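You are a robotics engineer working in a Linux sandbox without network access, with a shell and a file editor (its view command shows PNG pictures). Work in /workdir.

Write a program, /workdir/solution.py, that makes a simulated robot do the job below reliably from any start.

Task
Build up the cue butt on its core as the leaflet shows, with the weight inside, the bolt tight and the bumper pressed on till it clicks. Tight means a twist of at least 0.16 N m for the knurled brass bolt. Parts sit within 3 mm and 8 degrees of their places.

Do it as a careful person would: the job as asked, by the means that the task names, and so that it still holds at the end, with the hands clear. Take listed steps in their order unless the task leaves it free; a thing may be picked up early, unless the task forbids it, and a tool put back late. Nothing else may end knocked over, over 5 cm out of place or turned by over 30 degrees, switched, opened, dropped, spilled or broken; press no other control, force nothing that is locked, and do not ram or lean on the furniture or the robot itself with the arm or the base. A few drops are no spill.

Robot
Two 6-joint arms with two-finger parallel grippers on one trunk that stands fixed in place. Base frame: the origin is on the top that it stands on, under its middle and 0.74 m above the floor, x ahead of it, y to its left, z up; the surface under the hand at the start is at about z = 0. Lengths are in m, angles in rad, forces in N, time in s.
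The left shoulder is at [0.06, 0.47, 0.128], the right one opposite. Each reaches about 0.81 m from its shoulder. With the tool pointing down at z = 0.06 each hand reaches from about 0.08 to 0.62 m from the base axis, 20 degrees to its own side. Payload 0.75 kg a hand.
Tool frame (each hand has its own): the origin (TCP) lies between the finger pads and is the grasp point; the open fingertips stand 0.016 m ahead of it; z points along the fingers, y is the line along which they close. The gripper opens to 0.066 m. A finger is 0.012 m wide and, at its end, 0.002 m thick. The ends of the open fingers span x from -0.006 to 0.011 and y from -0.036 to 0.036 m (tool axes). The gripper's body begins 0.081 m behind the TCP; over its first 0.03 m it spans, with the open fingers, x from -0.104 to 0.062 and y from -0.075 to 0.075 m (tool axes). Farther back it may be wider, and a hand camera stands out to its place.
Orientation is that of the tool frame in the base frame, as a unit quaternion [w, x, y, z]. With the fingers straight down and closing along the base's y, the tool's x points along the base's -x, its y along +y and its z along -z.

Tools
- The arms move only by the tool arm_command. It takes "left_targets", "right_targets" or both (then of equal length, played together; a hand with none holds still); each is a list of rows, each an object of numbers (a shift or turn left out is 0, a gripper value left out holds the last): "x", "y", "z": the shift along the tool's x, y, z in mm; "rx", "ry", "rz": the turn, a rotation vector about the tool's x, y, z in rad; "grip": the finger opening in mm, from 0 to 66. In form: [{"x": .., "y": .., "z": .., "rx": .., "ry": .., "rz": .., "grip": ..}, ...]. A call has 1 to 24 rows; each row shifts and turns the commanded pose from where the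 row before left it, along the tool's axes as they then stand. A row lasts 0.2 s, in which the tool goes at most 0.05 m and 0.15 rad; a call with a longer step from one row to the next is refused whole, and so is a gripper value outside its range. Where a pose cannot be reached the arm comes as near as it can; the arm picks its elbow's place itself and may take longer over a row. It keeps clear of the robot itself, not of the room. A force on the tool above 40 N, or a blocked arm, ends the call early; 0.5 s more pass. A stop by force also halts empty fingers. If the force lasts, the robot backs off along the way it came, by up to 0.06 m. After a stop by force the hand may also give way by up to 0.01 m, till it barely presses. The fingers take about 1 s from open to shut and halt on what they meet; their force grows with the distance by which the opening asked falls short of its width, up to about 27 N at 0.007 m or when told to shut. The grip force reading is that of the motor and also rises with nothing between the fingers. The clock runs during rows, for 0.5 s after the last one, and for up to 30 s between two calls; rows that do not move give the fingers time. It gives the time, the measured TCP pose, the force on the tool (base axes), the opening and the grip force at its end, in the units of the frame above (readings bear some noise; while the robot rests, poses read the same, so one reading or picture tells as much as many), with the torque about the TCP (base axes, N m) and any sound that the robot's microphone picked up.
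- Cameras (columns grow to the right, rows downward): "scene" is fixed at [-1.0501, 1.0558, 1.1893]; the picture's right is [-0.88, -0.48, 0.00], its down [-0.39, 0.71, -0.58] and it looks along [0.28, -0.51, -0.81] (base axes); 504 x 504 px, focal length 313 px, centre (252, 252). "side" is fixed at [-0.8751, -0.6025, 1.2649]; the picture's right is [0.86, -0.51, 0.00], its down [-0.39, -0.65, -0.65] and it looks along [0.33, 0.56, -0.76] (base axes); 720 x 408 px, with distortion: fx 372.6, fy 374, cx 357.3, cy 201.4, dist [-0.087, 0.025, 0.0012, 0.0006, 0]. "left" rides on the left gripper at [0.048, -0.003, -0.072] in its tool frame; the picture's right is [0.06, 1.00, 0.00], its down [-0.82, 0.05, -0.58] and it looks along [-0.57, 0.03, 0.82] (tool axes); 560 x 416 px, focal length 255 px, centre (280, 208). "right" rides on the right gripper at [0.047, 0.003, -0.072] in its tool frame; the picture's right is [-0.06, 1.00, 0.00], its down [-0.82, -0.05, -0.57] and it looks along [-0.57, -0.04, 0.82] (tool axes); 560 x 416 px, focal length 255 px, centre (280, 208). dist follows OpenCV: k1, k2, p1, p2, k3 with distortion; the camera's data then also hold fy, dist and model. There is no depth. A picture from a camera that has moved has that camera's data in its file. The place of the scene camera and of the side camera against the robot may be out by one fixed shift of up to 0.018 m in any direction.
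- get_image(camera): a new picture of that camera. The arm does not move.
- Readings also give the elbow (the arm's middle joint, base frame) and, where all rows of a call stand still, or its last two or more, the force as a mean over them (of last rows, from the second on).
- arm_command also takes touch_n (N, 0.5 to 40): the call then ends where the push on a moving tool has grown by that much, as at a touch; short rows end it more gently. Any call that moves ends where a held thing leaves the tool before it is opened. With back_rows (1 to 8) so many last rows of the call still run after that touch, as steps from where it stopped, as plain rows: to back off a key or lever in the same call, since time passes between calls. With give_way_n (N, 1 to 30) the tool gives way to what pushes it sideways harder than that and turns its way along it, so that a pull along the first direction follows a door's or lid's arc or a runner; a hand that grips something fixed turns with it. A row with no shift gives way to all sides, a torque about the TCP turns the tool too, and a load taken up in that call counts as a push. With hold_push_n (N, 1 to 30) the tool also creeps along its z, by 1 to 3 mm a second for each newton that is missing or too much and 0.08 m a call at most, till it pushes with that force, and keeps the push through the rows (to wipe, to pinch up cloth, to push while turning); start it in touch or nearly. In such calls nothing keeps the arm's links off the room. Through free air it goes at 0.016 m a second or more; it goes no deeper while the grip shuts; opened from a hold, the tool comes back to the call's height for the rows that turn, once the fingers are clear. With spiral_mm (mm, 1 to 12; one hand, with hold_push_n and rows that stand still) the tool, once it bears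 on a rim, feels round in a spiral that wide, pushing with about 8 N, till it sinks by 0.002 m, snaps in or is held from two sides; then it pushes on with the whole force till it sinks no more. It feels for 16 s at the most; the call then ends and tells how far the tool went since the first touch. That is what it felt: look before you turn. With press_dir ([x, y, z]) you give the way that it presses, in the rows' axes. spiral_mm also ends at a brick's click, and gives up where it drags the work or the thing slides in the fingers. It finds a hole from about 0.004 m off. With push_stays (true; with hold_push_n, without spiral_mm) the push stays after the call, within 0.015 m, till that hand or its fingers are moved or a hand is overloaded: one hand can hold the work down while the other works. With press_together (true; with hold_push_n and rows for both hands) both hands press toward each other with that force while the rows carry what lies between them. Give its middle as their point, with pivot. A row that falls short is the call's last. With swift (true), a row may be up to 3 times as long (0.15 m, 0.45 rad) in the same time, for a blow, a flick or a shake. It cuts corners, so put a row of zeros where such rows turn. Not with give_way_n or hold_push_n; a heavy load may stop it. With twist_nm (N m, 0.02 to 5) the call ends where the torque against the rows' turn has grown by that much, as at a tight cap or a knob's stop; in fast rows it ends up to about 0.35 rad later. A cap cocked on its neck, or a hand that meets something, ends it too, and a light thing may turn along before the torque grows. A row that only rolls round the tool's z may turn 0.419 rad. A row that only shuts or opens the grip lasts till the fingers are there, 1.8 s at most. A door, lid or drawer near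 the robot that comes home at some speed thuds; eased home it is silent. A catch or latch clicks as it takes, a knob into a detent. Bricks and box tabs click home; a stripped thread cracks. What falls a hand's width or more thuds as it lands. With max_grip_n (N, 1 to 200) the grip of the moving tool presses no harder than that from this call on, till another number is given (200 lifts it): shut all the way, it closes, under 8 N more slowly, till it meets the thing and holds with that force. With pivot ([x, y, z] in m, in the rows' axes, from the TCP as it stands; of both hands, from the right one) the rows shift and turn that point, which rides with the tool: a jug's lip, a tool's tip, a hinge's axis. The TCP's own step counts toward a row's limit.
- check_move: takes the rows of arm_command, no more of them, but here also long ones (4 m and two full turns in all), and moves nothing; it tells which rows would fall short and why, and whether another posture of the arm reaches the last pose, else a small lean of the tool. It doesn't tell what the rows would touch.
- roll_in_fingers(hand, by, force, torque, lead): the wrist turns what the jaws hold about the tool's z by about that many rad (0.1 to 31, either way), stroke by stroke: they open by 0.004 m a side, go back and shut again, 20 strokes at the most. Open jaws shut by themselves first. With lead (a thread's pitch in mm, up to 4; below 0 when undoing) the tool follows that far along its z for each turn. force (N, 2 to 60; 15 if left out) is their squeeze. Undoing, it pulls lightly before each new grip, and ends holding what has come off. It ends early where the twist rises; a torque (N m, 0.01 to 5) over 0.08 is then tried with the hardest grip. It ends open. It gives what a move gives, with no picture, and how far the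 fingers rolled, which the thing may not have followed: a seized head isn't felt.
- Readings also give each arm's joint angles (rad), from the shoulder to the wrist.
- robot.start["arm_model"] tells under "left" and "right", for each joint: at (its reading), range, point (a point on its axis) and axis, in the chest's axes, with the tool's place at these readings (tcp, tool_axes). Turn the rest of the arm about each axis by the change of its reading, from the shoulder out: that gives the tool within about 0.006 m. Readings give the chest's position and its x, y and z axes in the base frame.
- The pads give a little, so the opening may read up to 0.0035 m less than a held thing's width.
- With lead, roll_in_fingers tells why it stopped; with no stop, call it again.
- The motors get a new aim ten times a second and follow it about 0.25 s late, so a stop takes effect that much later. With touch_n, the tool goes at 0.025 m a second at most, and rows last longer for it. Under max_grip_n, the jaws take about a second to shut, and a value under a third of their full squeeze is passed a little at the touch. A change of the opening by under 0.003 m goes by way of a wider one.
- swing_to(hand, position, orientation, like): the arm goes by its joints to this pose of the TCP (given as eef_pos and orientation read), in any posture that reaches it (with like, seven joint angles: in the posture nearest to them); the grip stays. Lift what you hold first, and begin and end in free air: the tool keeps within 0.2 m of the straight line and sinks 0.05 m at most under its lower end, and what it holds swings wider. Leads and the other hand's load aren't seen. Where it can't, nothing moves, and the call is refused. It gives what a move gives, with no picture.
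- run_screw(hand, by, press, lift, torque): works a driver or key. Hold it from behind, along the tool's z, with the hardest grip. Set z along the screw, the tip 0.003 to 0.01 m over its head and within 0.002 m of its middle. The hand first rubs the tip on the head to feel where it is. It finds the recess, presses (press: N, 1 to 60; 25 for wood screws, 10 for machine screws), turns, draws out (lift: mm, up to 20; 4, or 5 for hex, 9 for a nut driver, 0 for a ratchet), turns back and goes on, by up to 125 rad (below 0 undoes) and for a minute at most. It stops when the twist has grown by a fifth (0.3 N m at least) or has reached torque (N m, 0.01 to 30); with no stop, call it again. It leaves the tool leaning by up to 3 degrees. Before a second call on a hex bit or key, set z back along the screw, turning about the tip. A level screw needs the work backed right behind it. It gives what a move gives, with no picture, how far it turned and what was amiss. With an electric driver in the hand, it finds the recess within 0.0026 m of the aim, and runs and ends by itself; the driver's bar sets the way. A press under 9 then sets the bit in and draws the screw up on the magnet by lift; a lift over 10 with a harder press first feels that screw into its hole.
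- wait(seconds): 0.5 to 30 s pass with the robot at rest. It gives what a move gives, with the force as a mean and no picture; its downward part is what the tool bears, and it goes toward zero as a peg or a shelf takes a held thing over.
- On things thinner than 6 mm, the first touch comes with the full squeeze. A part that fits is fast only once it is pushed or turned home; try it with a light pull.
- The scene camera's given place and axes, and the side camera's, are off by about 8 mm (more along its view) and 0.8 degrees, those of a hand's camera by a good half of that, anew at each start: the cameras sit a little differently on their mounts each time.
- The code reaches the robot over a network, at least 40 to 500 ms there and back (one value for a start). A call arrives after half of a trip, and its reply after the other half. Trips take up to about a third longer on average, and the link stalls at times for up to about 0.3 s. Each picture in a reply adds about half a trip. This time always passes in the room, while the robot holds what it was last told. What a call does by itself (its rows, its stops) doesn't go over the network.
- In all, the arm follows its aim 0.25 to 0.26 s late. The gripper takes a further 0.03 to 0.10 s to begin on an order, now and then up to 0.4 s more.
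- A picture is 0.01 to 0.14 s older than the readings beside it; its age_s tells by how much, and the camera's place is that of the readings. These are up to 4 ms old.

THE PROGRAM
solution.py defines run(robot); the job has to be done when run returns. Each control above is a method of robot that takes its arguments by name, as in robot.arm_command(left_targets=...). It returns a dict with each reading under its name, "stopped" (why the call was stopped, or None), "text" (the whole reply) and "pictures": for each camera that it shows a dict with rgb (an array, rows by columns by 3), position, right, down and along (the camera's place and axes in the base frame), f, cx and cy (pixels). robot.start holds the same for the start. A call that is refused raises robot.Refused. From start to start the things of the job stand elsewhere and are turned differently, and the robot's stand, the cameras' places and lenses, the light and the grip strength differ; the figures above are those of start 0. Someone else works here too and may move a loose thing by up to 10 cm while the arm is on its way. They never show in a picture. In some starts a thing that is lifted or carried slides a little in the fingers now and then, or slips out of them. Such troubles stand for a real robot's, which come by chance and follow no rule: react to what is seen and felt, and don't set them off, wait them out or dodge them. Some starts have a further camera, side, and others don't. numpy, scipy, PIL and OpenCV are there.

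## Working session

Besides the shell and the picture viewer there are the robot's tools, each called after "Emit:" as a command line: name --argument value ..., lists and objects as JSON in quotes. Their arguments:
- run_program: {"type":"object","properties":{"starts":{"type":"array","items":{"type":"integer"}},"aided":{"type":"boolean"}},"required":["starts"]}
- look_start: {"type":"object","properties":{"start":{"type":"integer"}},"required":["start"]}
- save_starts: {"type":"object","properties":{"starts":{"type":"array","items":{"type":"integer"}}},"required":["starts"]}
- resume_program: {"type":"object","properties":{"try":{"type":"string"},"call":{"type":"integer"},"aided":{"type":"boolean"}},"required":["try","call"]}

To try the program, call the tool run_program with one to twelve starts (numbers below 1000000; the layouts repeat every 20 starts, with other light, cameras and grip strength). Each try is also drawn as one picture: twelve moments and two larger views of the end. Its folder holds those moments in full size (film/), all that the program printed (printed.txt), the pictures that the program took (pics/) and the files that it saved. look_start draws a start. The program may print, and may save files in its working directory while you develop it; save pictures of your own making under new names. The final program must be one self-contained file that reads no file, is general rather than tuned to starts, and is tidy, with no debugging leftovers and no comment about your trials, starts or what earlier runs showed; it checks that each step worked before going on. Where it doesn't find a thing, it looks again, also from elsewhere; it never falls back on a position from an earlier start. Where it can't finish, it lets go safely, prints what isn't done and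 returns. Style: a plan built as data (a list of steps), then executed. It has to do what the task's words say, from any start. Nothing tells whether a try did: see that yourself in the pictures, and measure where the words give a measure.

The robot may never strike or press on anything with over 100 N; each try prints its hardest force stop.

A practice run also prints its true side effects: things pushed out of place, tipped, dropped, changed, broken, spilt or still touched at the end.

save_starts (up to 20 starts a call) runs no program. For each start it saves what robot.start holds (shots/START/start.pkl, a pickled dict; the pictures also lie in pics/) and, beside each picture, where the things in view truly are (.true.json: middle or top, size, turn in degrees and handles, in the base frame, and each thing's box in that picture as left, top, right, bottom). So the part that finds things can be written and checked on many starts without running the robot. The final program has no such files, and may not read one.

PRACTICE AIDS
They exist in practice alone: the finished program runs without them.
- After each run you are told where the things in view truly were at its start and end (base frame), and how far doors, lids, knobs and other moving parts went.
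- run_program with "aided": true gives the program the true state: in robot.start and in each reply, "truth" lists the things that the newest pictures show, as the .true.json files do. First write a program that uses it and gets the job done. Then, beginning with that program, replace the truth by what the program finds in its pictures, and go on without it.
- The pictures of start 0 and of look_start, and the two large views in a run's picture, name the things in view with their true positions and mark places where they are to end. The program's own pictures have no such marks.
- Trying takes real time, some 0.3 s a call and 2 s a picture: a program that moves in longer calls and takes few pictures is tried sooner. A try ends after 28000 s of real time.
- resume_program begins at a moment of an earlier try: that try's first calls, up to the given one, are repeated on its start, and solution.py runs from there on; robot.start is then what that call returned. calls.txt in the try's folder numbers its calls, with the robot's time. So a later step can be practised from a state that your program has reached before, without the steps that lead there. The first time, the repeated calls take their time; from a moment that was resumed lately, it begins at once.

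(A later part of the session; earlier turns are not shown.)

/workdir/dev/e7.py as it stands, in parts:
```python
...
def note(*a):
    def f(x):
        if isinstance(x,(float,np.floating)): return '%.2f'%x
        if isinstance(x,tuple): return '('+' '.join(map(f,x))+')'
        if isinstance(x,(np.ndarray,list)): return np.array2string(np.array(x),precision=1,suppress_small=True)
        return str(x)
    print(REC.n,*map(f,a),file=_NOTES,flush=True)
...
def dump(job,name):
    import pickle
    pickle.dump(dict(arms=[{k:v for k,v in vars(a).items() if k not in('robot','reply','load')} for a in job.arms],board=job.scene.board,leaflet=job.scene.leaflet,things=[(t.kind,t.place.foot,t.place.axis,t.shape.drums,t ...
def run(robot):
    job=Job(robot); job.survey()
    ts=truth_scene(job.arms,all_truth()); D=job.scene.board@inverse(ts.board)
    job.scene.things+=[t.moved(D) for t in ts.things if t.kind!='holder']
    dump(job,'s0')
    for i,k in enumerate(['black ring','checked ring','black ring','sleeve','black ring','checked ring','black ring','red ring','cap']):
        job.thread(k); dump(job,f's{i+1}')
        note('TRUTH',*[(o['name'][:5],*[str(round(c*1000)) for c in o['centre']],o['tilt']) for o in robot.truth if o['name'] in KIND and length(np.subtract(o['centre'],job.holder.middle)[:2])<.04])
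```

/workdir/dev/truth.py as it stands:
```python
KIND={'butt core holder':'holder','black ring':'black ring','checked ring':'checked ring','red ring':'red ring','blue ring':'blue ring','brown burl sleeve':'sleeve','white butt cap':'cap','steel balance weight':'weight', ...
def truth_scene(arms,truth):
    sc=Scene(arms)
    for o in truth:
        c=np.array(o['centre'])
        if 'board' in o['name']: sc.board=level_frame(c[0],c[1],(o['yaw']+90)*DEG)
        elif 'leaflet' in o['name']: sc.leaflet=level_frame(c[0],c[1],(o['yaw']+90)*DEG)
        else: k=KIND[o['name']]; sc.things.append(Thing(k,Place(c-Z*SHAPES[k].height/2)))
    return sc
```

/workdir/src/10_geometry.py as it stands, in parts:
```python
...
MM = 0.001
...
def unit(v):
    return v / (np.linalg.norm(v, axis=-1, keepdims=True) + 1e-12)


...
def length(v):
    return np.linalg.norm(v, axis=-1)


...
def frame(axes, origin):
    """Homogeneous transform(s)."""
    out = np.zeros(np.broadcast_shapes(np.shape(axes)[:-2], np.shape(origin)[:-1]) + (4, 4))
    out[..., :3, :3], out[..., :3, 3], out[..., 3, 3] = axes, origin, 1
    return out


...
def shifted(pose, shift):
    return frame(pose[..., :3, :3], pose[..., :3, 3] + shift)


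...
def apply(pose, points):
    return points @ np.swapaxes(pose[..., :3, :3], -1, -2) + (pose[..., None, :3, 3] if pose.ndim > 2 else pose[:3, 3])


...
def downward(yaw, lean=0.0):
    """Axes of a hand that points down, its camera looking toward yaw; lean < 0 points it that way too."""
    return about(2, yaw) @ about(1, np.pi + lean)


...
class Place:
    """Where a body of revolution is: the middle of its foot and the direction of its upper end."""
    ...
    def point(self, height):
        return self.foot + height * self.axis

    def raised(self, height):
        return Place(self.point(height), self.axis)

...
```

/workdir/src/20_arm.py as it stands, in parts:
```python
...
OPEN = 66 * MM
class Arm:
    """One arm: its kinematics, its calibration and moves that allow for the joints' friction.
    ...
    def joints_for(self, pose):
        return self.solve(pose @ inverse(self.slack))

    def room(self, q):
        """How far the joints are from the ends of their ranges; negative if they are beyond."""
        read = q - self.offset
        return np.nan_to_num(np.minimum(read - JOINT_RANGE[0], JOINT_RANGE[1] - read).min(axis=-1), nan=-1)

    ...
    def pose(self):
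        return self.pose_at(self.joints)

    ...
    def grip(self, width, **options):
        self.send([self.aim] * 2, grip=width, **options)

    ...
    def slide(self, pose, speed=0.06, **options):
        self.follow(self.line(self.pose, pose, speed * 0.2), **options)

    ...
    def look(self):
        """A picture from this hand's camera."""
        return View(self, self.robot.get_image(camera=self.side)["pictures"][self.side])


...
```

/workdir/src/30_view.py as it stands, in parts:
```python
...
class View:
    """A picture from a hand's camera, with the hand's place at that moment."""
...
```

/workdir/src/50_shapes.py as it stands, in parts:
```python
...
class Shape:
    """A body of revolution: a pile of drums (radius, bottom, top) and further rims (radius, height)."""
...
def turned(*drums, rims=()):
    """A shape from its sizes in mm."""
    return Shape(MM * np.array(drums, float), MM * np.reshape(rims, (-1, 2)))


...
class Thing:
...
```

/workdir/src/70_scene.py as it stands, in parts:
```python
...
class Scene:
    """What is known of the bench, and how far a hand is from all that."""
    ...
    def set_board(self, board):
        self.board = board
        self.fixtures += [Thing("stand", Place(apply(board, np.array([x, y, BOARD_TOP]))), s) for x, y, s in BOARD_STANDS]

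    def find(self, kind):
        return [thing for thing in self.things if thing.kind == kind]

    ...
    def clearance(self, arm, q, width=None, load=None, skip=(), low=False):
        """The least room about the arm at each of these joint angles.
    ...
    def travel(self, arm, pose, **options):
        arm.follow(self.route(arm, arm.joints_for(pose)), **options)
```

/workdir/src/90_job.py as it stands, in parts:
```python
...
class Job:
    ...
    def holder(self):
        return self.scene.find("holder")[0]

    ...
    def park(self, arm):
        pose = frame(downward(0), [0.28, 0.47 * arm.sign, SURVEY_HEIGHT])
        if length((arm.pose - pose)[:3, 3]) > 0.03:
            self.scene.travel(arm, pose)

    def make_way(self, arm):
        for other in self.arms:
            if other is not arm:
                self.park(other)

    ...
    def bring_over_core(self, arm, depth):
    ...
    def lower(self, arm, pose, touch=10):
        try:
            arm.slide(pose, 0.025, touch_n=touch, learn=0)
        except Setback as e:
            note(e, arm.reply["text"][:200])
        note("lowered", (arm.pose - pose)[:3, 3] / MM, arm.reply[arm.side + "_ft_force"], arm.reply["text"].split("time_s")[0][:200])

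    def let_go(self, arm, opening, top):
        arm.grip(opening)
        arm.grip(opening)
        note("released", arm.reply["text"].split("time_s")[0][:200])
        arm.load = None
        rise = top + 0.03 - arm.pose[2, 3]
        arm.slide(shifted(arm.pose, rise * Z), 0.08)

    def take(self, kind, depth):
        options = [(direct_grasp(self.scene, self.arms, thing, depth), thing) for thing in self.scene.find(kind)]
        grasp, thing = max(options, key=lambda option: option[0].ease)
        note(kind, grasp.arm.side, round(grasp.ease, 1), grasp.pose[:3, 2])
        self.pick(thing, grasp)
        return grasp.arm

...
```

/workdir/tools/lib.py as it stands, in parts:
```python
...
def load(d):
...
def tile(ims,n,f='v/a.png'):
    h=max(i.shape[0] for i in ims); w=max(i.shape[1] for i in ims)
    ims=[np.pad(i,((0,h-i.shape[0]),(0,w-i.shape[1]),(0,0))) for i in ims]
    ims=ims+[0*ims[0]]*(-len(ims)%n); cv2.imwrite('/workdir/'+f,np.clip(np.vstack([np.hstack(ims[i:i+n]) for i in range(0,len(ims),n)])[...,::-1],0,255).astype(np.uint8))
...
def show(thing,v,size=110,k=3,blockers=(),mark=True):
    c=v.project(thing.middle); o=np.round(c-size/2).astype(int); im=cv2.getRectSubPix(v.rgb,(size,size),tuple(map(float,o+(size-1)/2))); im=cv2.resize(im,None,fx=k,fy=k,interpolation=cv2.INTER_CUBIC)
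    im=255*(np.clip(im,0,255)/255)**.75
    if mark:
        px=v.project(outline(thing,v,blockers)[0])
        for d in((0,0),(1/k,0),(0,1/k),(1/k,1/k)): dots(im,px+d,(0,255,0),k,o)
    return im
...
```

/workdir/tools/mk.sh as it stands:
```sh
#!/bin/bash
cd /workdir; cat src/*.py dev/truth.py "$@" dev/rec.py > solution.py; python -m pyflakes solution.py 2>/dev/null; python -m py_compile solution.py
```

```bash
cd /workdir; cut -c1-210 runs/010_start2/notes.txt | sed -n '1,20p;58,78p'; grep -h -E "holder|over" runs/010_start12/notes.txt | cut -c1-120
```

```text
54 black ring left 1.60 [ 0.  0. -1.]
57 pick black ring [ 0.5 -1.4  2.4] (0.83 98)
60 pick black ring [ 0.5 -1.6  2.2] (0.77 106)
61 at [ 0.5  0.8 -0.3]
63 shut [0.4 0.8 0. ] 28.80 32.60
65 load [ 1.1 -0.  11.6] [-0.9 -0.   1.1] [ -0.9  -0.3 -57.3] (0.69 90) 28.80
68 load [ 1.1  0.1 11.8] [-0.   0.1  0.2] [ -0.2   0.2 -57.3] (0.65 92) 28.80
70 load [ 1.1  0.1 11.8] [-0.   0.   0.1] [ -0.    0.5 -57.3] (0.68 90) 28.80
70 holder [0.2 0.3 1. ] [ 0.  -0.2 -0.1] (0.67 69) (0.62 68)
76 load [ 1.1  0.1 11.7] [ 0.   0.  -0.1] [  0.9   0.4 -57.3] (0.63 91) 28.80
76 over [ 0.2 -0.2  3.3]
77 lowered [-1.5  0.2  3.3] [  6.8 -10.7   3.7] 
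77 depth 80.00 109.00
78 lowered [-1.3  0.6  2.1] [ 1.5 -1.4  3.7] 
80 released 
82 TRUTH (butt  303 40 92 0) (black 303 40 68 0)
82 checked ring left 1.60 [ 0.  0. -1.]
85 pick checked ring [ 0.6 -1.8  3. ] (0.79 93)
87 pick checked ring [ 0.6 -1.8  2.6] (0.79 106)
88 at [ 0.1 -0.4  0.5]
154 load [ 2.2 -0.  16.8] [ 0. -0. -0.] [ -0.2   0.1 -57.3] (0.74 107) 29.30
154 over [-0.2  0.4  4.2]
155 lowered [-1.2  0.6  2.9] [  6.7 -11.2   4.8] 
155 depth 88.00 91.00
156 lowered [-1.1  0.1 -0.3] [ 0.8 -2.9  3.5] 
158 released 
160 TRUTH (butt  303 40 92 0) (black 303 40 67 0) (check 303 39 74 0) (black 303 40 80 0) (brown 303 40 108 0)
160 black ring left 1.40 [ 0.1 -0.2 -1. ]
163 pick black ring [-0.4  0.3  2.7] (0.69 96)
165 pick black ring [-0.3  0.3  2.5] (0.72 108)
166 at [-1.9 -1.8 -1.7]
168 shut [-2.1 -0.5 -1.7] 29.10 31.50
170 load [ 5.4  0.  12.5] [0.7 0.  0.3] [-11.   -0.  -56.2] (0.70 99) 29.10
172 load [ 5.5  0.  12.3] [ 0.1 -0.  -0.1] [-11.6  -0.3 -56.1] (0.57 98) 29.10
174 load [ 5.5 -0.  12.4] [-0. -0.  0.] [-11.6  -0.5 -56.1] (0.55 98) 29.10
174 holder [0.1 0.6 0.1] [-0.1  0.1 -0.2] (0.66 66) (0.65 64)
178 load [ 5.4 -0.  12.5] [-0.1 -0.   0.1] [-10.8  -0.4 -56.3] (0.58 98) 29.10
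178 over [ 0.2 -0.1  3.6]
179 lowered [-1.2 -0.1  3.8] [ 6.3 -8.7  4.2] 
179 depth 34.00 41.00
180 lowered [-1.1 -0.2  1.9] [ 2.  -1.7  3.2] 
68 holder [-0.1  0.2  0.3] [ 0.  -0.2 -0.3] (0.56 69) (0.56 67)
75 over [ 0.1 -0.4  3. ]
95 holder [ 0.6 -0.1 -0.6] [ 0.2  0.2 -0.3] (0.44 68) (0.39 64)
100 over [0.1 0.1 5.2]
121 holder [ 0.4 -0.3 -0.5] [ 0.  -0.1  0.4] (0.52 66) (0.61 64)
128 over [-0.3  0.1  4.3]
149 holder [-0.3  0.5  1.2] [-0.4  0.2 -0.4] (0.62 56) (0.65 56)
153 over [-0.6  0.2  3.4]
174 holder [0.1 0.1 0.7] [-0.1 -0.  -0.3] (0.53 59) (0.50 60)
178 over [-0.2  0.1  4. ]
201 holder [-1.3 -0.7 -1.6] [-0.  -0.1 -0.6] (0.48 54) (0.42 55)
208 over [0.6 0.2 4.1]
233 holder [ 1.3  0.6 -0.5] [ 0.1 -0.1 -0.6] (0.52 54) (0.54 55)
241 over [ 1.3 -1.   5.1]
262 holder [-0.1 -0.5 -0.1] [-0.   0.1 -0.2] (0.33 60) (0.37 59)
265 over [-0.1  0.3  4.1]
286 holder [-1.  -0.3  0.8] [-0.  -0.   0.1] (0.44 54) (0.42 54)
291 over [ 0.2 -0.   4.1]
```

View /workdir/runs/010_start12/film.png

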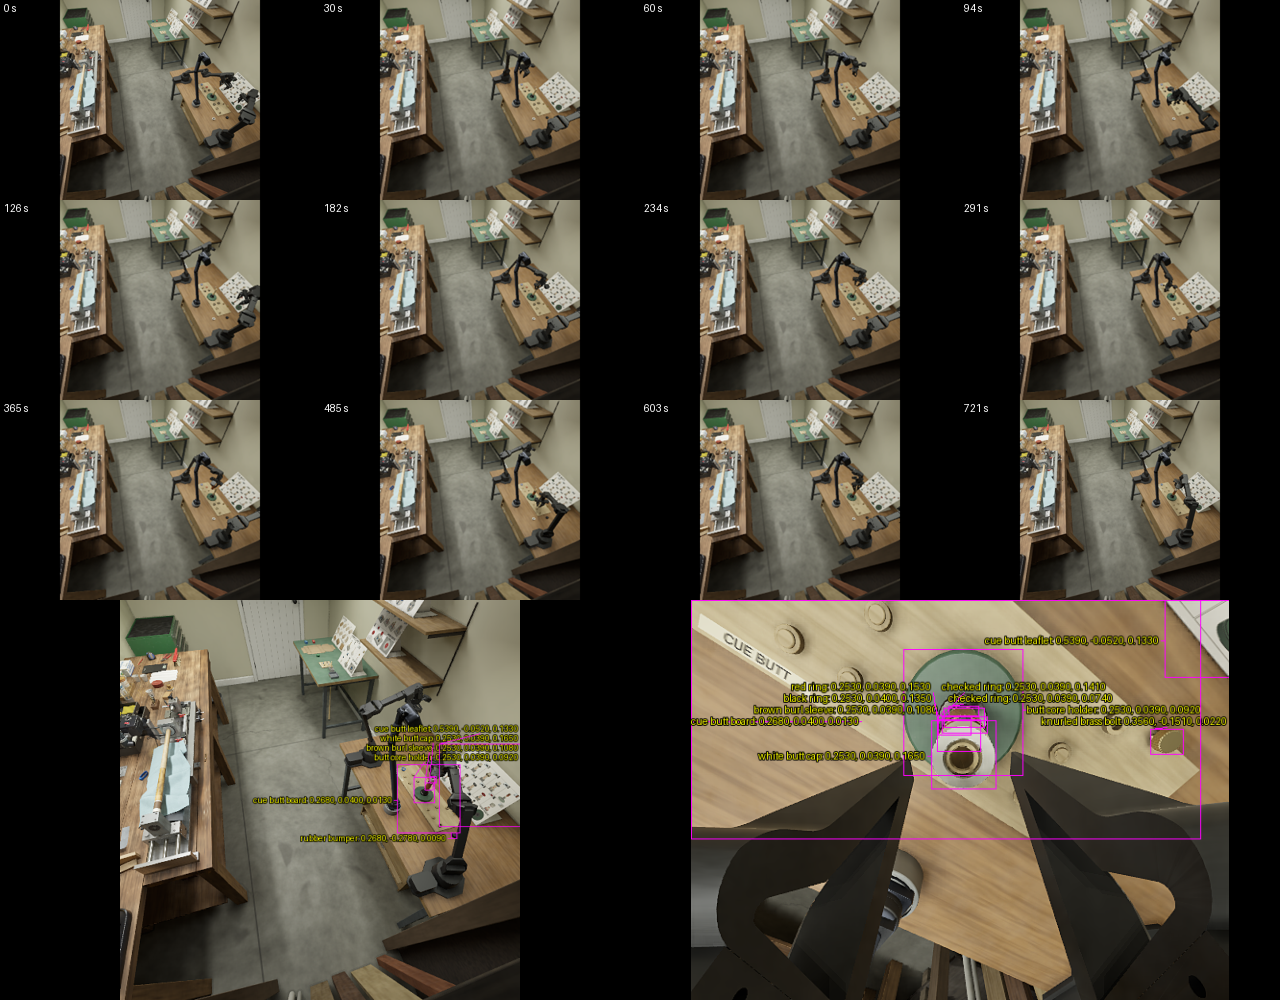

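```bash
cd /workdir; tail -3 runs/010_start12/calls.txt | cut -c1-200; tail -4 runs/010_start6/calls.txt | cut -c1-100; python - <<'E'
import pickle,numpy as np
log=pickle.load(open('runs/010_start2/log.pkl','rb'))
print(repr(log[77]['res']['text']))
for n in(75,77): print(np.round([[r[k] for k in 'x y z'.split()] for r in log[n]['args']['left_targets']],1).tolist(), log[n]['res']['time_s'],log[n-1]['res'].get('time_s'),log[n-2]['res'].get('time_s'))
E
```

```text
295 717.6 s arm_command
296 720.1 s arm_command
297 720.5 s get_image
298 605.4 s arm_command
299 606.4 s arm_command
300 608.4 s arm_command
301 608.5 s get_image
"time_s: 163.5\nleft_eef_pos: [0.2989, 0.0362, 0.188]\nleft_orientation: [0.009, 0.701, 0.712, -0.026]\nleft_ft_force: [6.8, -10.7, 3.7]\nleft_mean force: [6.54, -10.52, 4.88]\nleft_torque: [0.2, 0.04, -0.1]\nleft_width: 0.0288\nleft_gripper_force: 33.0\nleft_joint angles: [1.049, 0.475, 0.0, 1.031, 0.045, 1.607, -0.506]\nleft_elbow: [0.1537, 0.2997, 0.3679]\nright_eef_pos: [0.2761, -0.4712, 0.3173]\nright_orientation: [0.008, 0.002, 1.0, -0.002]\nright_ft_force: [1.1, 0.2, -0.4]\nright_mean force: [0.69, 0.27, 0.33]\nright_torque: [-0.01, -0.04, -0.05]\nright_width: 0.0659\nright_gripper_force: 0.1\nright_joint angles: [-0.002, -0.435, 0.0, 1.695, -0.003, 1.868, 0.0]\nright_elbow: [-0.013, -0.4715, 0.4227]\nleft joints allow a turn about the tool's z of: [2.443, -3.491]\nchest position: [-0.0002, -0.0002, 0.128]\nchest axes: [[1.0, 0.0, 0.0], [0.0, 1.0, 0.0], [0.0, 0.0, 1.0]]"
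[[3.1, 15.2, 14.8], [0.0, -0.0, 0.0], [-0.8, -9.4, -9.8], [-0.6, -2.7, -2.4], [-0.4, -1.8, -1.6], [-0.2, -0.9, -0.8], [-0.0, 0.0, 0.0], [0.0, 0.0, 0.0]] 161.1 159.0 156.7
[[0.3, 0.3, 4.0], [0.4, 0.3, 3.7], [0.1, 0.1, 1.5], [0.1, 0.1, 1.1], [0.1, 0.1, 0.7], [0.0, 0.0, 0.4], [0.0, 0.0, 0.0], [0.0, 0.0, 0.0]] 163.5 None 161.1
```

```bash
cd /workdir; python - <<'E'
s=open('dev/e7.py').read()
i=s.index('def run(robot)')
open('dev/util.py','w').write(s[:i]+'''
def restore(robot,path):
    import pickle
    d=pickle.load(open(path,'rb')); job=Job.__new__(Job); job.robot=robot; job.arms=[]
    for v in d['arms']:
        a=Arm.__new__(Arm); vars(a).update(v); a.robot=robot; a.load=None; a.note(robot.start); job.arms.append(a)
    sc=job.scene=Scene(job.arms); sc.set_board(d['board']); sc.leaflet=d['leaflet']; job.views=[]
    sc.things=[Thing(k,Place(f,ax),Shape(dr,ri) if k=='holder' else None) for k,f,ax,dr,ri in d['things']]
    job.stack=[Thing(k,Place(0*Z)) for k in d['stack']]
    return job
def near_core(job):
    note('TRUTH',*[(o['name'][:5],*[str(round(c*1000)) for c in o['centre']],o['yaw'],o['tilt']) for o in job.robot.truth if o['name'] in KIND and 'ring' not in o['name'] and length(np.subtract(o['centre'],job.holder.middle)[:2])<.04])
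def extra(arm):
    return ' | '.join(l for l in arm.reply['text'].split('\\n') if not l.startswith(('left','right','chest','time_s')))
''')
open('dev/e7.py','w').write(s[i:])
E
cat > dev/e8.py <<'E'
def run(robot):
    job=restore(robot,'/workdir/runs/010_start12/s9.pkl'); sc=job.scene; H=job.holder.shape.height
    arm=job.take('weight',.02); grasp,pose=job.bring_over_core(arm,.02)
    job.lower(arm,shifted(pose,-8*MM*Z)); robot.tag=('w in',); arm.look()
    job.lower(arm,shifted(pose,-19*MM*Z)); arm.look()
    job.let_go(arm,grasp.opening,job.holder.place.foot[2]+H); note(extra(arm)); arm.grip(.04)
    arm.slide(shifted(arm.pose,-.045*arm.pose[:3,0]-0.01*Z)); robot.tag=('w after',); arm.look(); near_core(job)
    dump(job,'s10')
    arm=job.take('bolt',.012); grasp,pose=job.bring_over_core(arm,.012)
    job.lower(arm,shifted(pose,-8*MM*Z),6); note(extra(arm)); robot.tag=('b in',); arm.look(); near_core(job)
    job.lower(arm,shifted(pose,-14*MM*Z),6); note(extra(arm)); arm.look(); near_core(job)
    note('foot',(apply(arm.pose,arm.load.place.foot)-job.holder.place.point(H))/MM)
    dump(job,'s10b')
    for k in range(8):
        r=robot.roll_in_fingers(hand=arm.side,by=6.28,force=15,torque=.2,lead=1.0); arm.note(r); note(extra(arm),arm.pose[:3,3]/MM,r['time_s'],r['stopped'])
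        robot.tag=('roll',k); arm.look(); near_core(job)
        if 'twist' in extra(arm): break
    dump(job,'s11')
E
tools/mk.sh dev/util.py dev/e8.py
```

```text
(no output)
```

Emit:
resume_program --try "010_start12" --call 296 --aided true

```text
start 12: the program ran to its end; ended at 940 s after 75 calls; force stops 0; side effects: bs weight on the floor; picture: runs/011_start12/film.png
truly, at the start (base frame, m): butt core holder middle [0.253, 0.04, 0.092], turned -90.0 degrees; black ring middle [0.218, 0.155, 0.02], turned -90.0 degrees; checked ring middle [0.218, 0.218, 0.021], turned -90.0 degrees; black ring middle [0.283, 0.155, 0.02], turned -90.0 degrees; brown burl sleeve middle [0.104, 0.161, 0.025], turned 124.0 degrees; black ring middle [0.218, -0.075, 0.02], turned -90.0 degrees; checked ring middle [0.218, -0.138, 0.021], turned -90.0 degrees; black ring middle [0.283, -0.075, 0.02], turned -90.0 degrees; red ring middle [0.283, 0.218, 0.02], turned -90.0 degrees; white butt cap middle [0.102, -0.249, 0.01], turned 9.0 degrees; steel balance weight middle [0.388, 0.167, 0.02], turned 176.0 degrees; knurled brass bolt middle [0.356, -0.151, 0.022], turned 5.0 degrees; rubber bumper middle [0.268, -0.278, 0.009], turned -102.0 degrees; cue butt board middle [0.268, 0.04, 0.013], turned -90.0 degrees; cue butt leaflet middle [0.539, -0.052, 0.133], turned -92.0 degrees; blue ring middle [0.238, 0.281, 0.02], turned -90.0 degrees
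truly, at the end (base frame, m): butt core holder middle [0.253, 0.04, 0.092], turned -90.0 degrees; black ring middle [0.253, 0.04, 0.08], turned -58.0 degrees; black ring middle [0.254, 0.04, 0.067], turned -98.0 degrees; brown burl sleeve middle [0.254, 0.04, 0.108], turned -59.0 degrees; black ring middle [0.253, 0.04, 0.135], turned -173.0 degrees; checked ring middle [0.254, 0.04, 0.141], turned 74.0 degrees; red ring middle [0.253, 0.04, 0.153], turned -71.0 degrees; white butt cap middle [0.254, 0.04, 0.165], turned -165.0 degrees; steel balance weight middle [-0.649, 0.295, -0.735], turned 5.0 degrees; knurled brass bolt middle [0.253, 0.04, 0.184], turned 107.0 degrees; rubber bumper middle [0.268, -0.278, 0.009], turned -102.0 degrees; cue butt board middle [0.268, 0.04, 0.013], turned -90.0 degrees; blue ring middle [0.238, 0.281, 0.02], turned -90.0 degrees; cue butt leaflet middle [0.539, -0.052, 0.133], turned -92.0 degrees
wall 232 cpu 6 calls 75 sim 939.3
```

```bash
cd /workdir; cut -c1-330 runs/011_start12/notes.txt; ls runs/011_start12/pics | head -40 | tr '\n' ' '
```

```text
0 weight left 2.00 [ 0.  0. -1.]
5 pick weight [ 2.2  0.2 -0.8] (0.59 31)
9 pick weight [ 2.4  0.4 -2.1] (0.61 37)
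10 at [ 1.2 -1.1 -0.4]
12 shut [ 1.7 -1.   0. ] 8.80 23.60
14 load [-1.7  0.3 22.9] [-2.4  0.3  3. ] [ -1.    0.4 -57.3] (0.51 21) 8.80
17 load [-2.   0.2 23.6] [-0.4 -0.1  0.7] [ -1.3   0.1 -57.3] (0.56 21) 8.80
19 load [-2.4  0.3 24.4] [-0.4  0.1  0.8] [ -2.   -0.2 -57.3] (0.71 23) 8.80
19 holder [0.6 0.7 1.2] [-0.   0.  -1.5] (0.52 61) (0.56 61)
23 load [-2.   0.2 23.8] [ 0.4 -0.1 -0.6] [ -1.9   0.1 -57.3] (0.64 21) 8.80
23 over [0.1 0.5 4.4]
24 lowered [-0.2 -0.1  0.9] [  6.8 -12.4   4.8] 
26 lowered [-0.5  0.5  9.7] [ 3.9 -8.   8.6] 
29 released 
30 heard: thud, thud
33 TRUTH (butt  253 39 92 -90.00 0) (brown 253 39 108 -59.00 0) (white 253 39 165 -172.00 0)
33 bolt right 1.60 [-0.3  0.  -0.9]
38 pick bolt [-1.5 -0.7 -2.1] (0.59 57)
41 pick bolt [ 0.8 -1.3  0.3] (0.59 72)
42 at [ 0.5 -0.6  0.2]
44 shut [0.4 0.4 3.8] 22.40 32.70
46 load [ 3.2 -0.6 17.7] [-1.7 -0.6  2.8] [-21.5   0.2 -53.1] (0.56 57) 22.40
49 load [ 2.6 -0.4 18.9] [-0.6  0.2  1.2] [-18.9  -0.  -54.1] (0.51 55) 22.60
51 load [ 4.2 -0.4 16.7] [ 1.6 -0.1 -2.2] [-18.2  -1.6 -54.3] (0.53 54) 22.60
51 holder [-1.2 -1.6  1.1] [ 0.3 -0.1 -1.8] (0.42 61) (0.45 61)
55 load [ 4.3 -0.5 16.5] [ 0.1 -0.1 -0.1] [-18.1  -1.7 -54.3] (0.57 55) 22.60
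55 over [ 0.2 -0.2  3.8]
56 the right arm stopped short (stopped in row 7 (right hand): the force on the tool changed by as much as was asked; the commanded pose now lies on the row's line, as far along as the tool got) time_s: 859.2
left_eef_pos: [0.2797, 0.4641, 0.3184]
left_orientation: [0.023, 0.005, 0.999, -0.028]
left_ft_force: [0.5, -0.2, 0.8]
left_torque: [0.03, 0.01, -0.06]
left_width: 0.0401
left_gripper_fo
56 lowered [-0.4 -1.1  0.6] [ -4.  -12.6  -4.6] 
56 stopped in row 7 (right hand): the force on the tool changed by as much as was asked; the commanded pose now lies on the row's line, as far along as the tool got
57 TRUTH (butt  253 39 92 -90.00 0) (brown 253 39 108 -59.00 0) (white 253 39 165 -172.00 0) (knurl 253 39 186 -154.00 3)
58 the right arm stopped short (stopped in row 1 (right hand): the force on the tool changed by as much as was asked; the commanded pose now lies on the row's line, as far along as the tool got) time_s: 861.5
left_eef_pos: [0.2797, 0.4641, 0.3184]
left_orientation: [0.023, 0.005, 0.999, -0.028]
left_ft_force: [0.7, -0.6, -0.1]
left_torque: [0.04, -0.04, -0.05]
left_width: 0.0401
left_gripper_
58 lowered [-0.4 -0.9  6.1] [ -4.3 -11.9  -5.8] 
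58 stopped in row 1 (right hand): the force on the tool changed by as much as was asked; the commanded pose now lies on the row's line, as far along as the tool got
59 TRUTH (butt  253 39 92 -90.00 0) (brown 253 39 108 -59.00 0) (white 253 39 165 -172.00 0) (knurl 253 39 185 -154.00 3)
59 foot [-0.2 -1.2 -8.6]
60 stopped: the force on the tool changed by as much as was asked; the commanded pose is now the measured one | fingers rolled: 1.78 | strokes: 4 [230.5  37.7 250.5] 914.40 the force on the tool changed by as much as was asked; the commanded pose is now the measured one
61 TRUTH (butt  253 40 92 -90.00 0) (brown 254 40 108 -59.00 0) (white 254 40 165 -165.00 0) (knurl 253 40 184 107.00 0)
62 fingers rolled: 0.0 | strokes: 0 | stopped: the jaws are shut, and hold nothing [230.3  37.2 254.8] 920.50 the jaws are shut, and hold nothing
63 TRUTH (butt  253 40 92 -90.00 0) (brown 254 40 108 -59.00 0) (white 254 40 165 -165.00 0) (knurl 253 40 184 107.00 0)
64 fingers rolled: 0.0 | strokes: 0 | stopped: the jaws are shut, and hold nothing [230.5  37.1 255.1] 923.60 the jaws are shut, and hold nothing
65 TRUTH (butt  253 40 92 -90.00 0) (brown 254 40 108 -59.00 0) (white 254 40 165 -165.00 0) (knurl 253 40 184 107.00 0)
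66 fingers rolled: 0.0 | strokes: 0 | stopped: the jaws are shut, and hold nothing [230.8  36.9 255.4] 926.80 the jaws are shut, and hold nothing
67 TRUTH (butt  253 40 92 -90.00 0) (brown 254 40 108 -59.00 0) (white 254 40 165 -165.00 0) (knurl 253 40 184 107.00 0)
68 fingers rolled: 0.0 | strokes: 0 | stopped: the jaws are shut, and hold nothing [231.   36.8 255.7] 929.80 the jaws are shut, and hold nothing
69 TRUTH (butt  253 40 92 -90.00 0) (brown 254 40 108 -59.00 0) (white 254 40 165 -165.00 0) (knurl 253 40 184 107.00 0)
70 fingers rolled: 0.0 | strokes: 0 | stopped: the jaws are shut, and hold nothing [231.1  36.7 255.9] 933.00 the jaws are shut, and hold nothing
71 TRUTH (butt  253 40 92 -90.00 0) (brown 254 40 108 -59.00 0) (white 254 40 165 -165.00 0) (knurl 253 40 184 107.00 0)
72 fingers rolled: 0.0 | strokes: 0 | stopped: the jaws are shut, and hold nothing [231.   36.9 256.1] 936.20 the jaws are shut, and hold nothing
73 TRUTH (butt  253 40 92 -90.00 0) (brown 254 40 108 -59.00 0) (white 254 40 165 -165.00 0) (knurl 253 40 184 107.00 0)
74 fingers rolled: 0.0 | strokes: 0 | stopped: the jaws are shut, and hold nothing [231.2  36.8 256.3] 939.30 the jaws are shut, and hold nothing
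75 TRUTH (butt  253 40 92 -90.00 0) (brown 254 40 108 -59.00 0) (white 254 40 165 -165.00 0) (knurl 253 40 184 107.00 0)
347_left.json 347_left.png 352_left.json 352_left.png 357_left.json 357_left.png 360_left.json 360_left.png 362_left.json 362_left.png 366_left.json 366_left.png 368_left.json 368_left.png 371_left.json 371_left.png 377_left.json 377_left.png 382_right.json 382_right.png 385_right.json 385_right.png 391_right.json 391_right.png 394_right.json 394_right.png 396_right.json 396_right.png 400_right.json 400_right.png 402_right.json 402_right.png 404_right.json 404_right.png 407_right.json 407_right.png 409_right.json 409_right.png 411_right.json 411_right.png 
```

```bash
cd /workdir; cat > tools/crop.py <<'E'
from lib import *
# crop.py run x0 y0 size k ncol names...
d=sys.argv[1]; x,y,s,k,n=map(int,sys.argv[2:7]); ims=[]
for nm in sys.argv[7:]:
    im=cv2.imread(glob.glob(f'runs/{d}/pics/{nm}_*.png')[0])[y:y+s,x:x+s,::-1]; im=cv2.resize(im,None,fx=k,fy=k,interpolation=cv2.INTER_CUBIC).copy(); cv2.putText(im,nm,(3,14),0,.5,(255,255,0)); ims.append(im)
tile(ims,n)
E
python tools/crop.py 011_start12 210 60 140 3 3 360 362 366 368 371 377
```

```text
(no output)
```

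View /workdir/v/a.png

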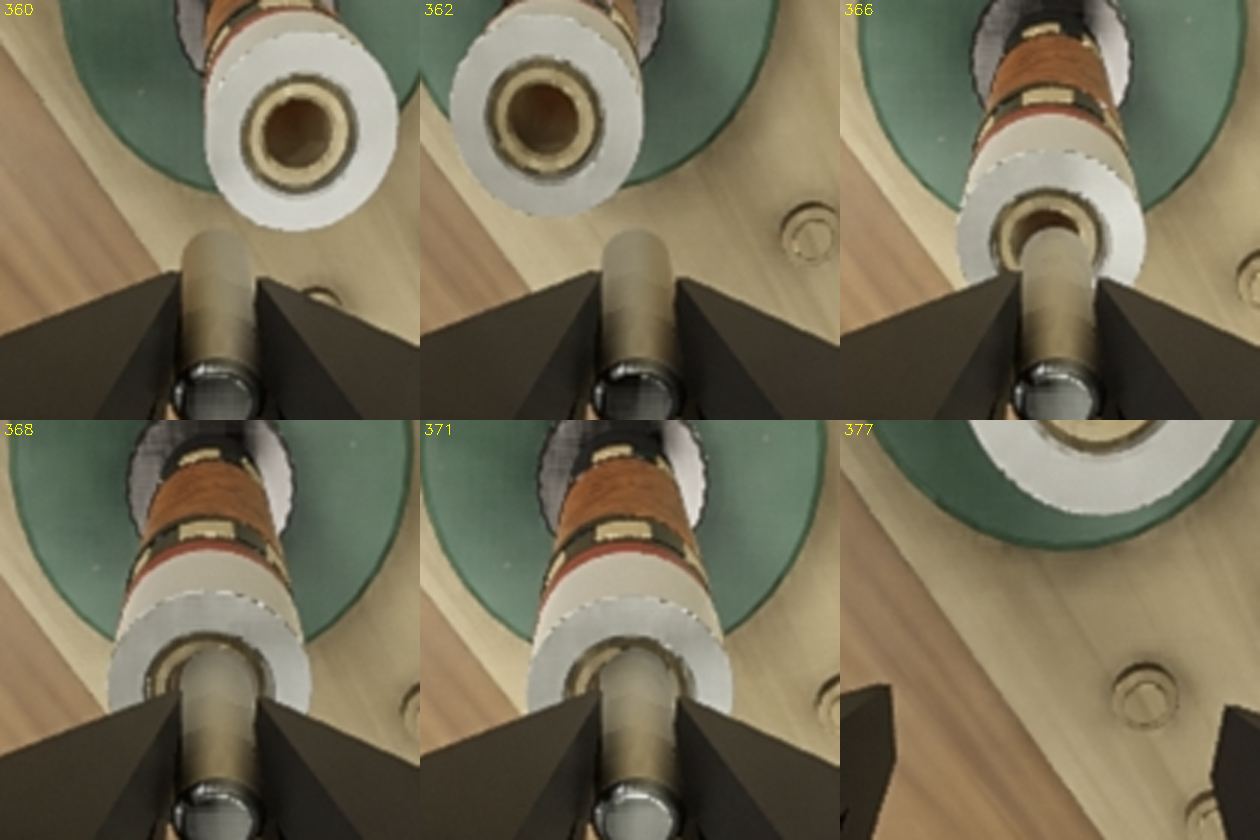

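```bash
cd /workdir; python tools/crop.py 011_start12 200 70 160 2 4 382 385 391 394 400 402 404 407
```

```text
(no output)
```

View /workdir/v/a.png

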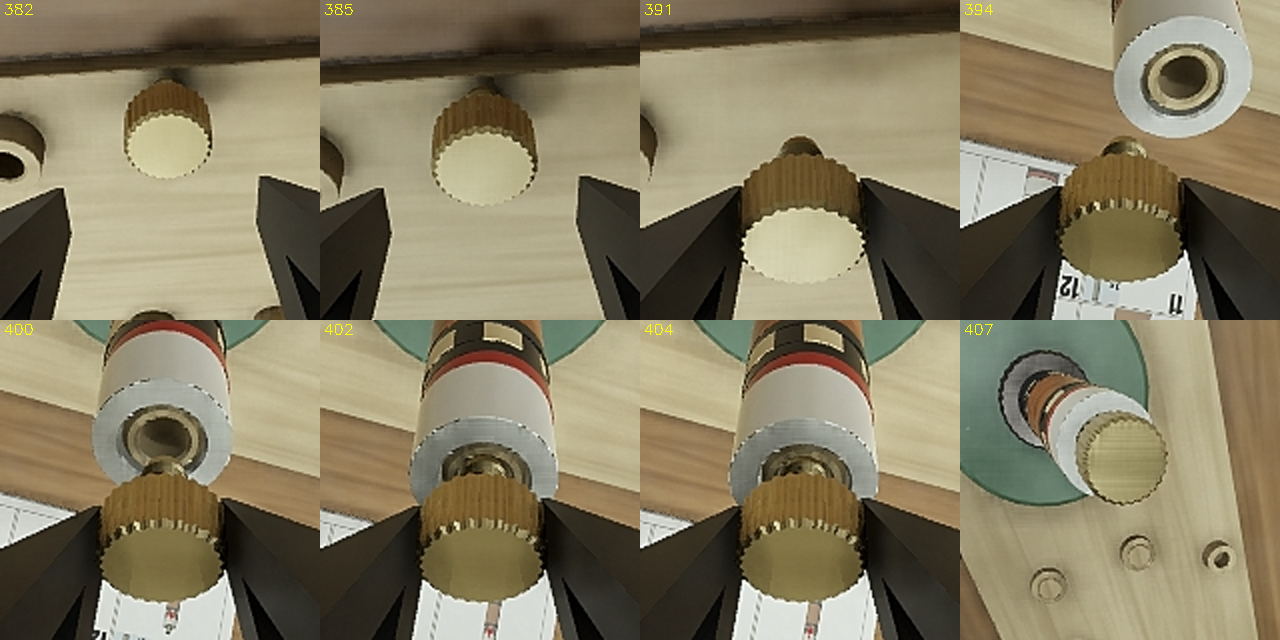

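```bash
cd /workdir; sed -n '52,56p' runs/010_start2/calls.txt; cat > dev/e9.py <<'E'
def run(robot):
    job=restore(robot,'/workdir/runs/010_start2/s0.pkl'); sc=job.scene; rng=np.random.default_rng(0)
    todo=[(k,sc.find(k)[0]) for k in('holder','weight','sleeve','cap','red ring','checked ring','black ring','bumper','bolt')]
    for k,t in todo:
        tgt=t.place.point(.16) if k=='holder' else t.middle
        a=min(job.arms,key=lambda a:length(a.shoulder-tgt)); job.make_way(a); a.grip(OPEN); Ts=[]
        for _ in range(3000):
            R=downward(rng.uniform(-np.pi,np.pi),rng.choice([rng.uniform(-1.2,-.45),rng.uniform(-.45,.6)]))
            T=frame(R,tgt-R@np.array([rng.uniform(0,.03),rng.uniform(-.01,.01),rng.uniform(.02,.06)])); q=a.joints_for(T)
            if a.room(q)>.08 and q[1]>-.3 and sc.clearance(a,q[None])[0]>.012: Ts.append((q[5]+q[3],T))
            if len(Ts)==(20 if k=='holder' else 12): break
        for _,T in sorted(Ts,key=lambda e:e[0]):
            try: sc.travel(a,T)
            except Setback as e: note(e); continue
            robot.tag=('round',k); a.look()
        note(k,len(Ts))
    for a in job.arms: job.park(a)
E
tools/mk.sh dev/util.py dev/e9.py
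```

```text
52 100.7 s arm_command
53 100.8 s get_image
54 104.5 s arm_command
55 125.8 s arm_command
56 126.6 s arm_command
```

Emit:
resume_program --try "010_start2" --call 54 --aided true

```text
start 2: the program ran to its end; ended at 653 s after 267 calls; force stops 0; side effects: none; picture: runs/012_start2/film.png
truly, at the start (base frame, m): butt core holder middle [0.303, 0.04, 0.092], turned -90.0 degrees; black ring middle [0.268, 0.155, 0.02], turned -90.0 degrees; checked ring middle [0.268, 0.218, 0.021], turned -90.0 degrees; black ring middle [0.333, 0.155, 0.02], turned -90.0 degrees; brown burl sleeve middle [0.338, 0.379, 0.025], turned -156.0 degrees; black ring middle [0.268, -0.075, 0.02], turned -90.0 degrees; checked ring middle [0.268, -0.138, 0.021], turned -90.0 degrees; black ring middle [0.333, -0.075, 0.02], turned -90.0 degrees; red ring middle [0.333, 0.218, 0.02], turned -90.0 degrees; white butt cap middle [0.407, 0.011, 0.019], turned -1.0 degrees; steel balance weight middle [0.421, 0.235, 0.02], turned 113.0 degrees; knurled brass bolt middle [0.391, -0.241, 0.013], turned -85.0 degrees; rubber bumper middle [0.161, 0.07, 0.009], turned 70.0 degrees; blue ring middle [0.288, 0.281, 0.02], turned -90.0 degrees; cue butt board middle [0.318, 0.04, 0.013], turned -90.0 degrees; cue butt leaflet middle [0.604, 0.026, 0.133], turned -84.0 degrees
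truly, at the end (base frame, m): butt core holder middle [0.303, 0.04, 0.092], turned -90.0 degrees; black ring middle [0.268, 0.155, 0.02], turned -90.0 degrees; checked ring middle [0.268, 0.218, 0.021], turned -90.0 degrees; black ring middle [0.333, 0.155, 0.02], turned -90.0 degrees; brown burl sleeve middle [0.338, 0.379, 0.025], turned -156.0 degrees; black ring middle [0.268, -0.075, 0.02], turned -90.0 degrees; checked ring middle [0.268, -0.138, 0.021], turned -90.0 degrees; black ring middle [0.333, -0.075, 0.02], turned -90.0 degrees; red ring middle [0.333, 0.218, 0.02], turned -90.0 degrees; white butt cap middle [0.407, 0.011, 0.019], turned -1.0 degrees; steel balance weight middle [0.421, 0.235, 0.02], turned 113.0 degrees; knurled brass bolt middle [0.391, -0.241, 0.013], turned -85.0 degrees; rubber bumper middle [0.161, 0.07, 0.009], turned 70.0 degrees; blue ring middle [0.288, 0.281, 0.02], turned -90.0 degrees
wall 602 cpu 20 calls 267 sim 653.1
```

```bash
cd /workdir; cat >> tools/lib.py <<'E'
def load_run(d,state):
    """views of a (resumed) run with the calibration of a dumped state"""
    log=pickle.load(open(f'runs/{d}/log.pkl','rb')); S=pickle.load(open(f'runs/{state}.pkl','rb')); arms={}
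    for v in S['arms']: a=Arm.__new__(Arm); vars(a).update(v); a.load=None; arms[a.side]=a
    files={c:iter(sorted(glob.glob(f'runs/{d}/pics/*_{c}.png'),key=lambda f:int(os.path.basename(f).split('_')[0]))) for c in arms}
    sc=Scene(list(arms.values())); sc.set_board(S['board']); sc.leaflet=S['leaflet']
    sc.things=[Thing(k,Place(f,ax),Shape(dr,ri) if k=='holder' and S['stack'] else None) for k,f,ax,dr,ri in S['things']]; views=[]
    for e in log:
        r=e['res']
        if 'left_width' in r:
            for a in arms.values(): a.note(r)
        for c,p in (r.get('pictures') or {}).items():
            if c in arms:
                f=next(files[c]); v=View(arms[c],{**p,'rgb':cv2.imread(f)[...,::-1].copy()}); v.tag=e.get('tag') or ('',''); v.n=e.get('n',0); v.truth=r.get('truth'); v.file=f; views.append(v)
    return list(arms.values()),views,sc
E
cat > tools/t13.py <<'E'
from lib import *
arms,views,sc=load_run('012_start2','010_start2/s0'); ims=[]
for k in sys.argv[1:]:
    t=sc.find(k)[0]; V=[v for v in views if v.tag==('round',k)]
    if k=='holder': t=Thing(k,t.place.raised(.14),turned((9,0,23.5),rims=[(7.5,25),(6,25)]))
    V.sort(key=lambda v:unit(v.eye-t.middle)[2])
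    for v in [V[i] for i in np.linspace(0,len(V)-1,4).astype(int)]:
        s=int(max(t.shape.height,2*t.shape.radius)*1.35*v.focal/length(v.eye-t.middle)); ims.append(cv2.resize(show(t,v,s,4,mark=False),(300,300),interpolation=cv2.INTER_AREA))
tile(ims,4)
E
python tools/t13.py holder weight bolt bumper
```

```text
(no output)
```

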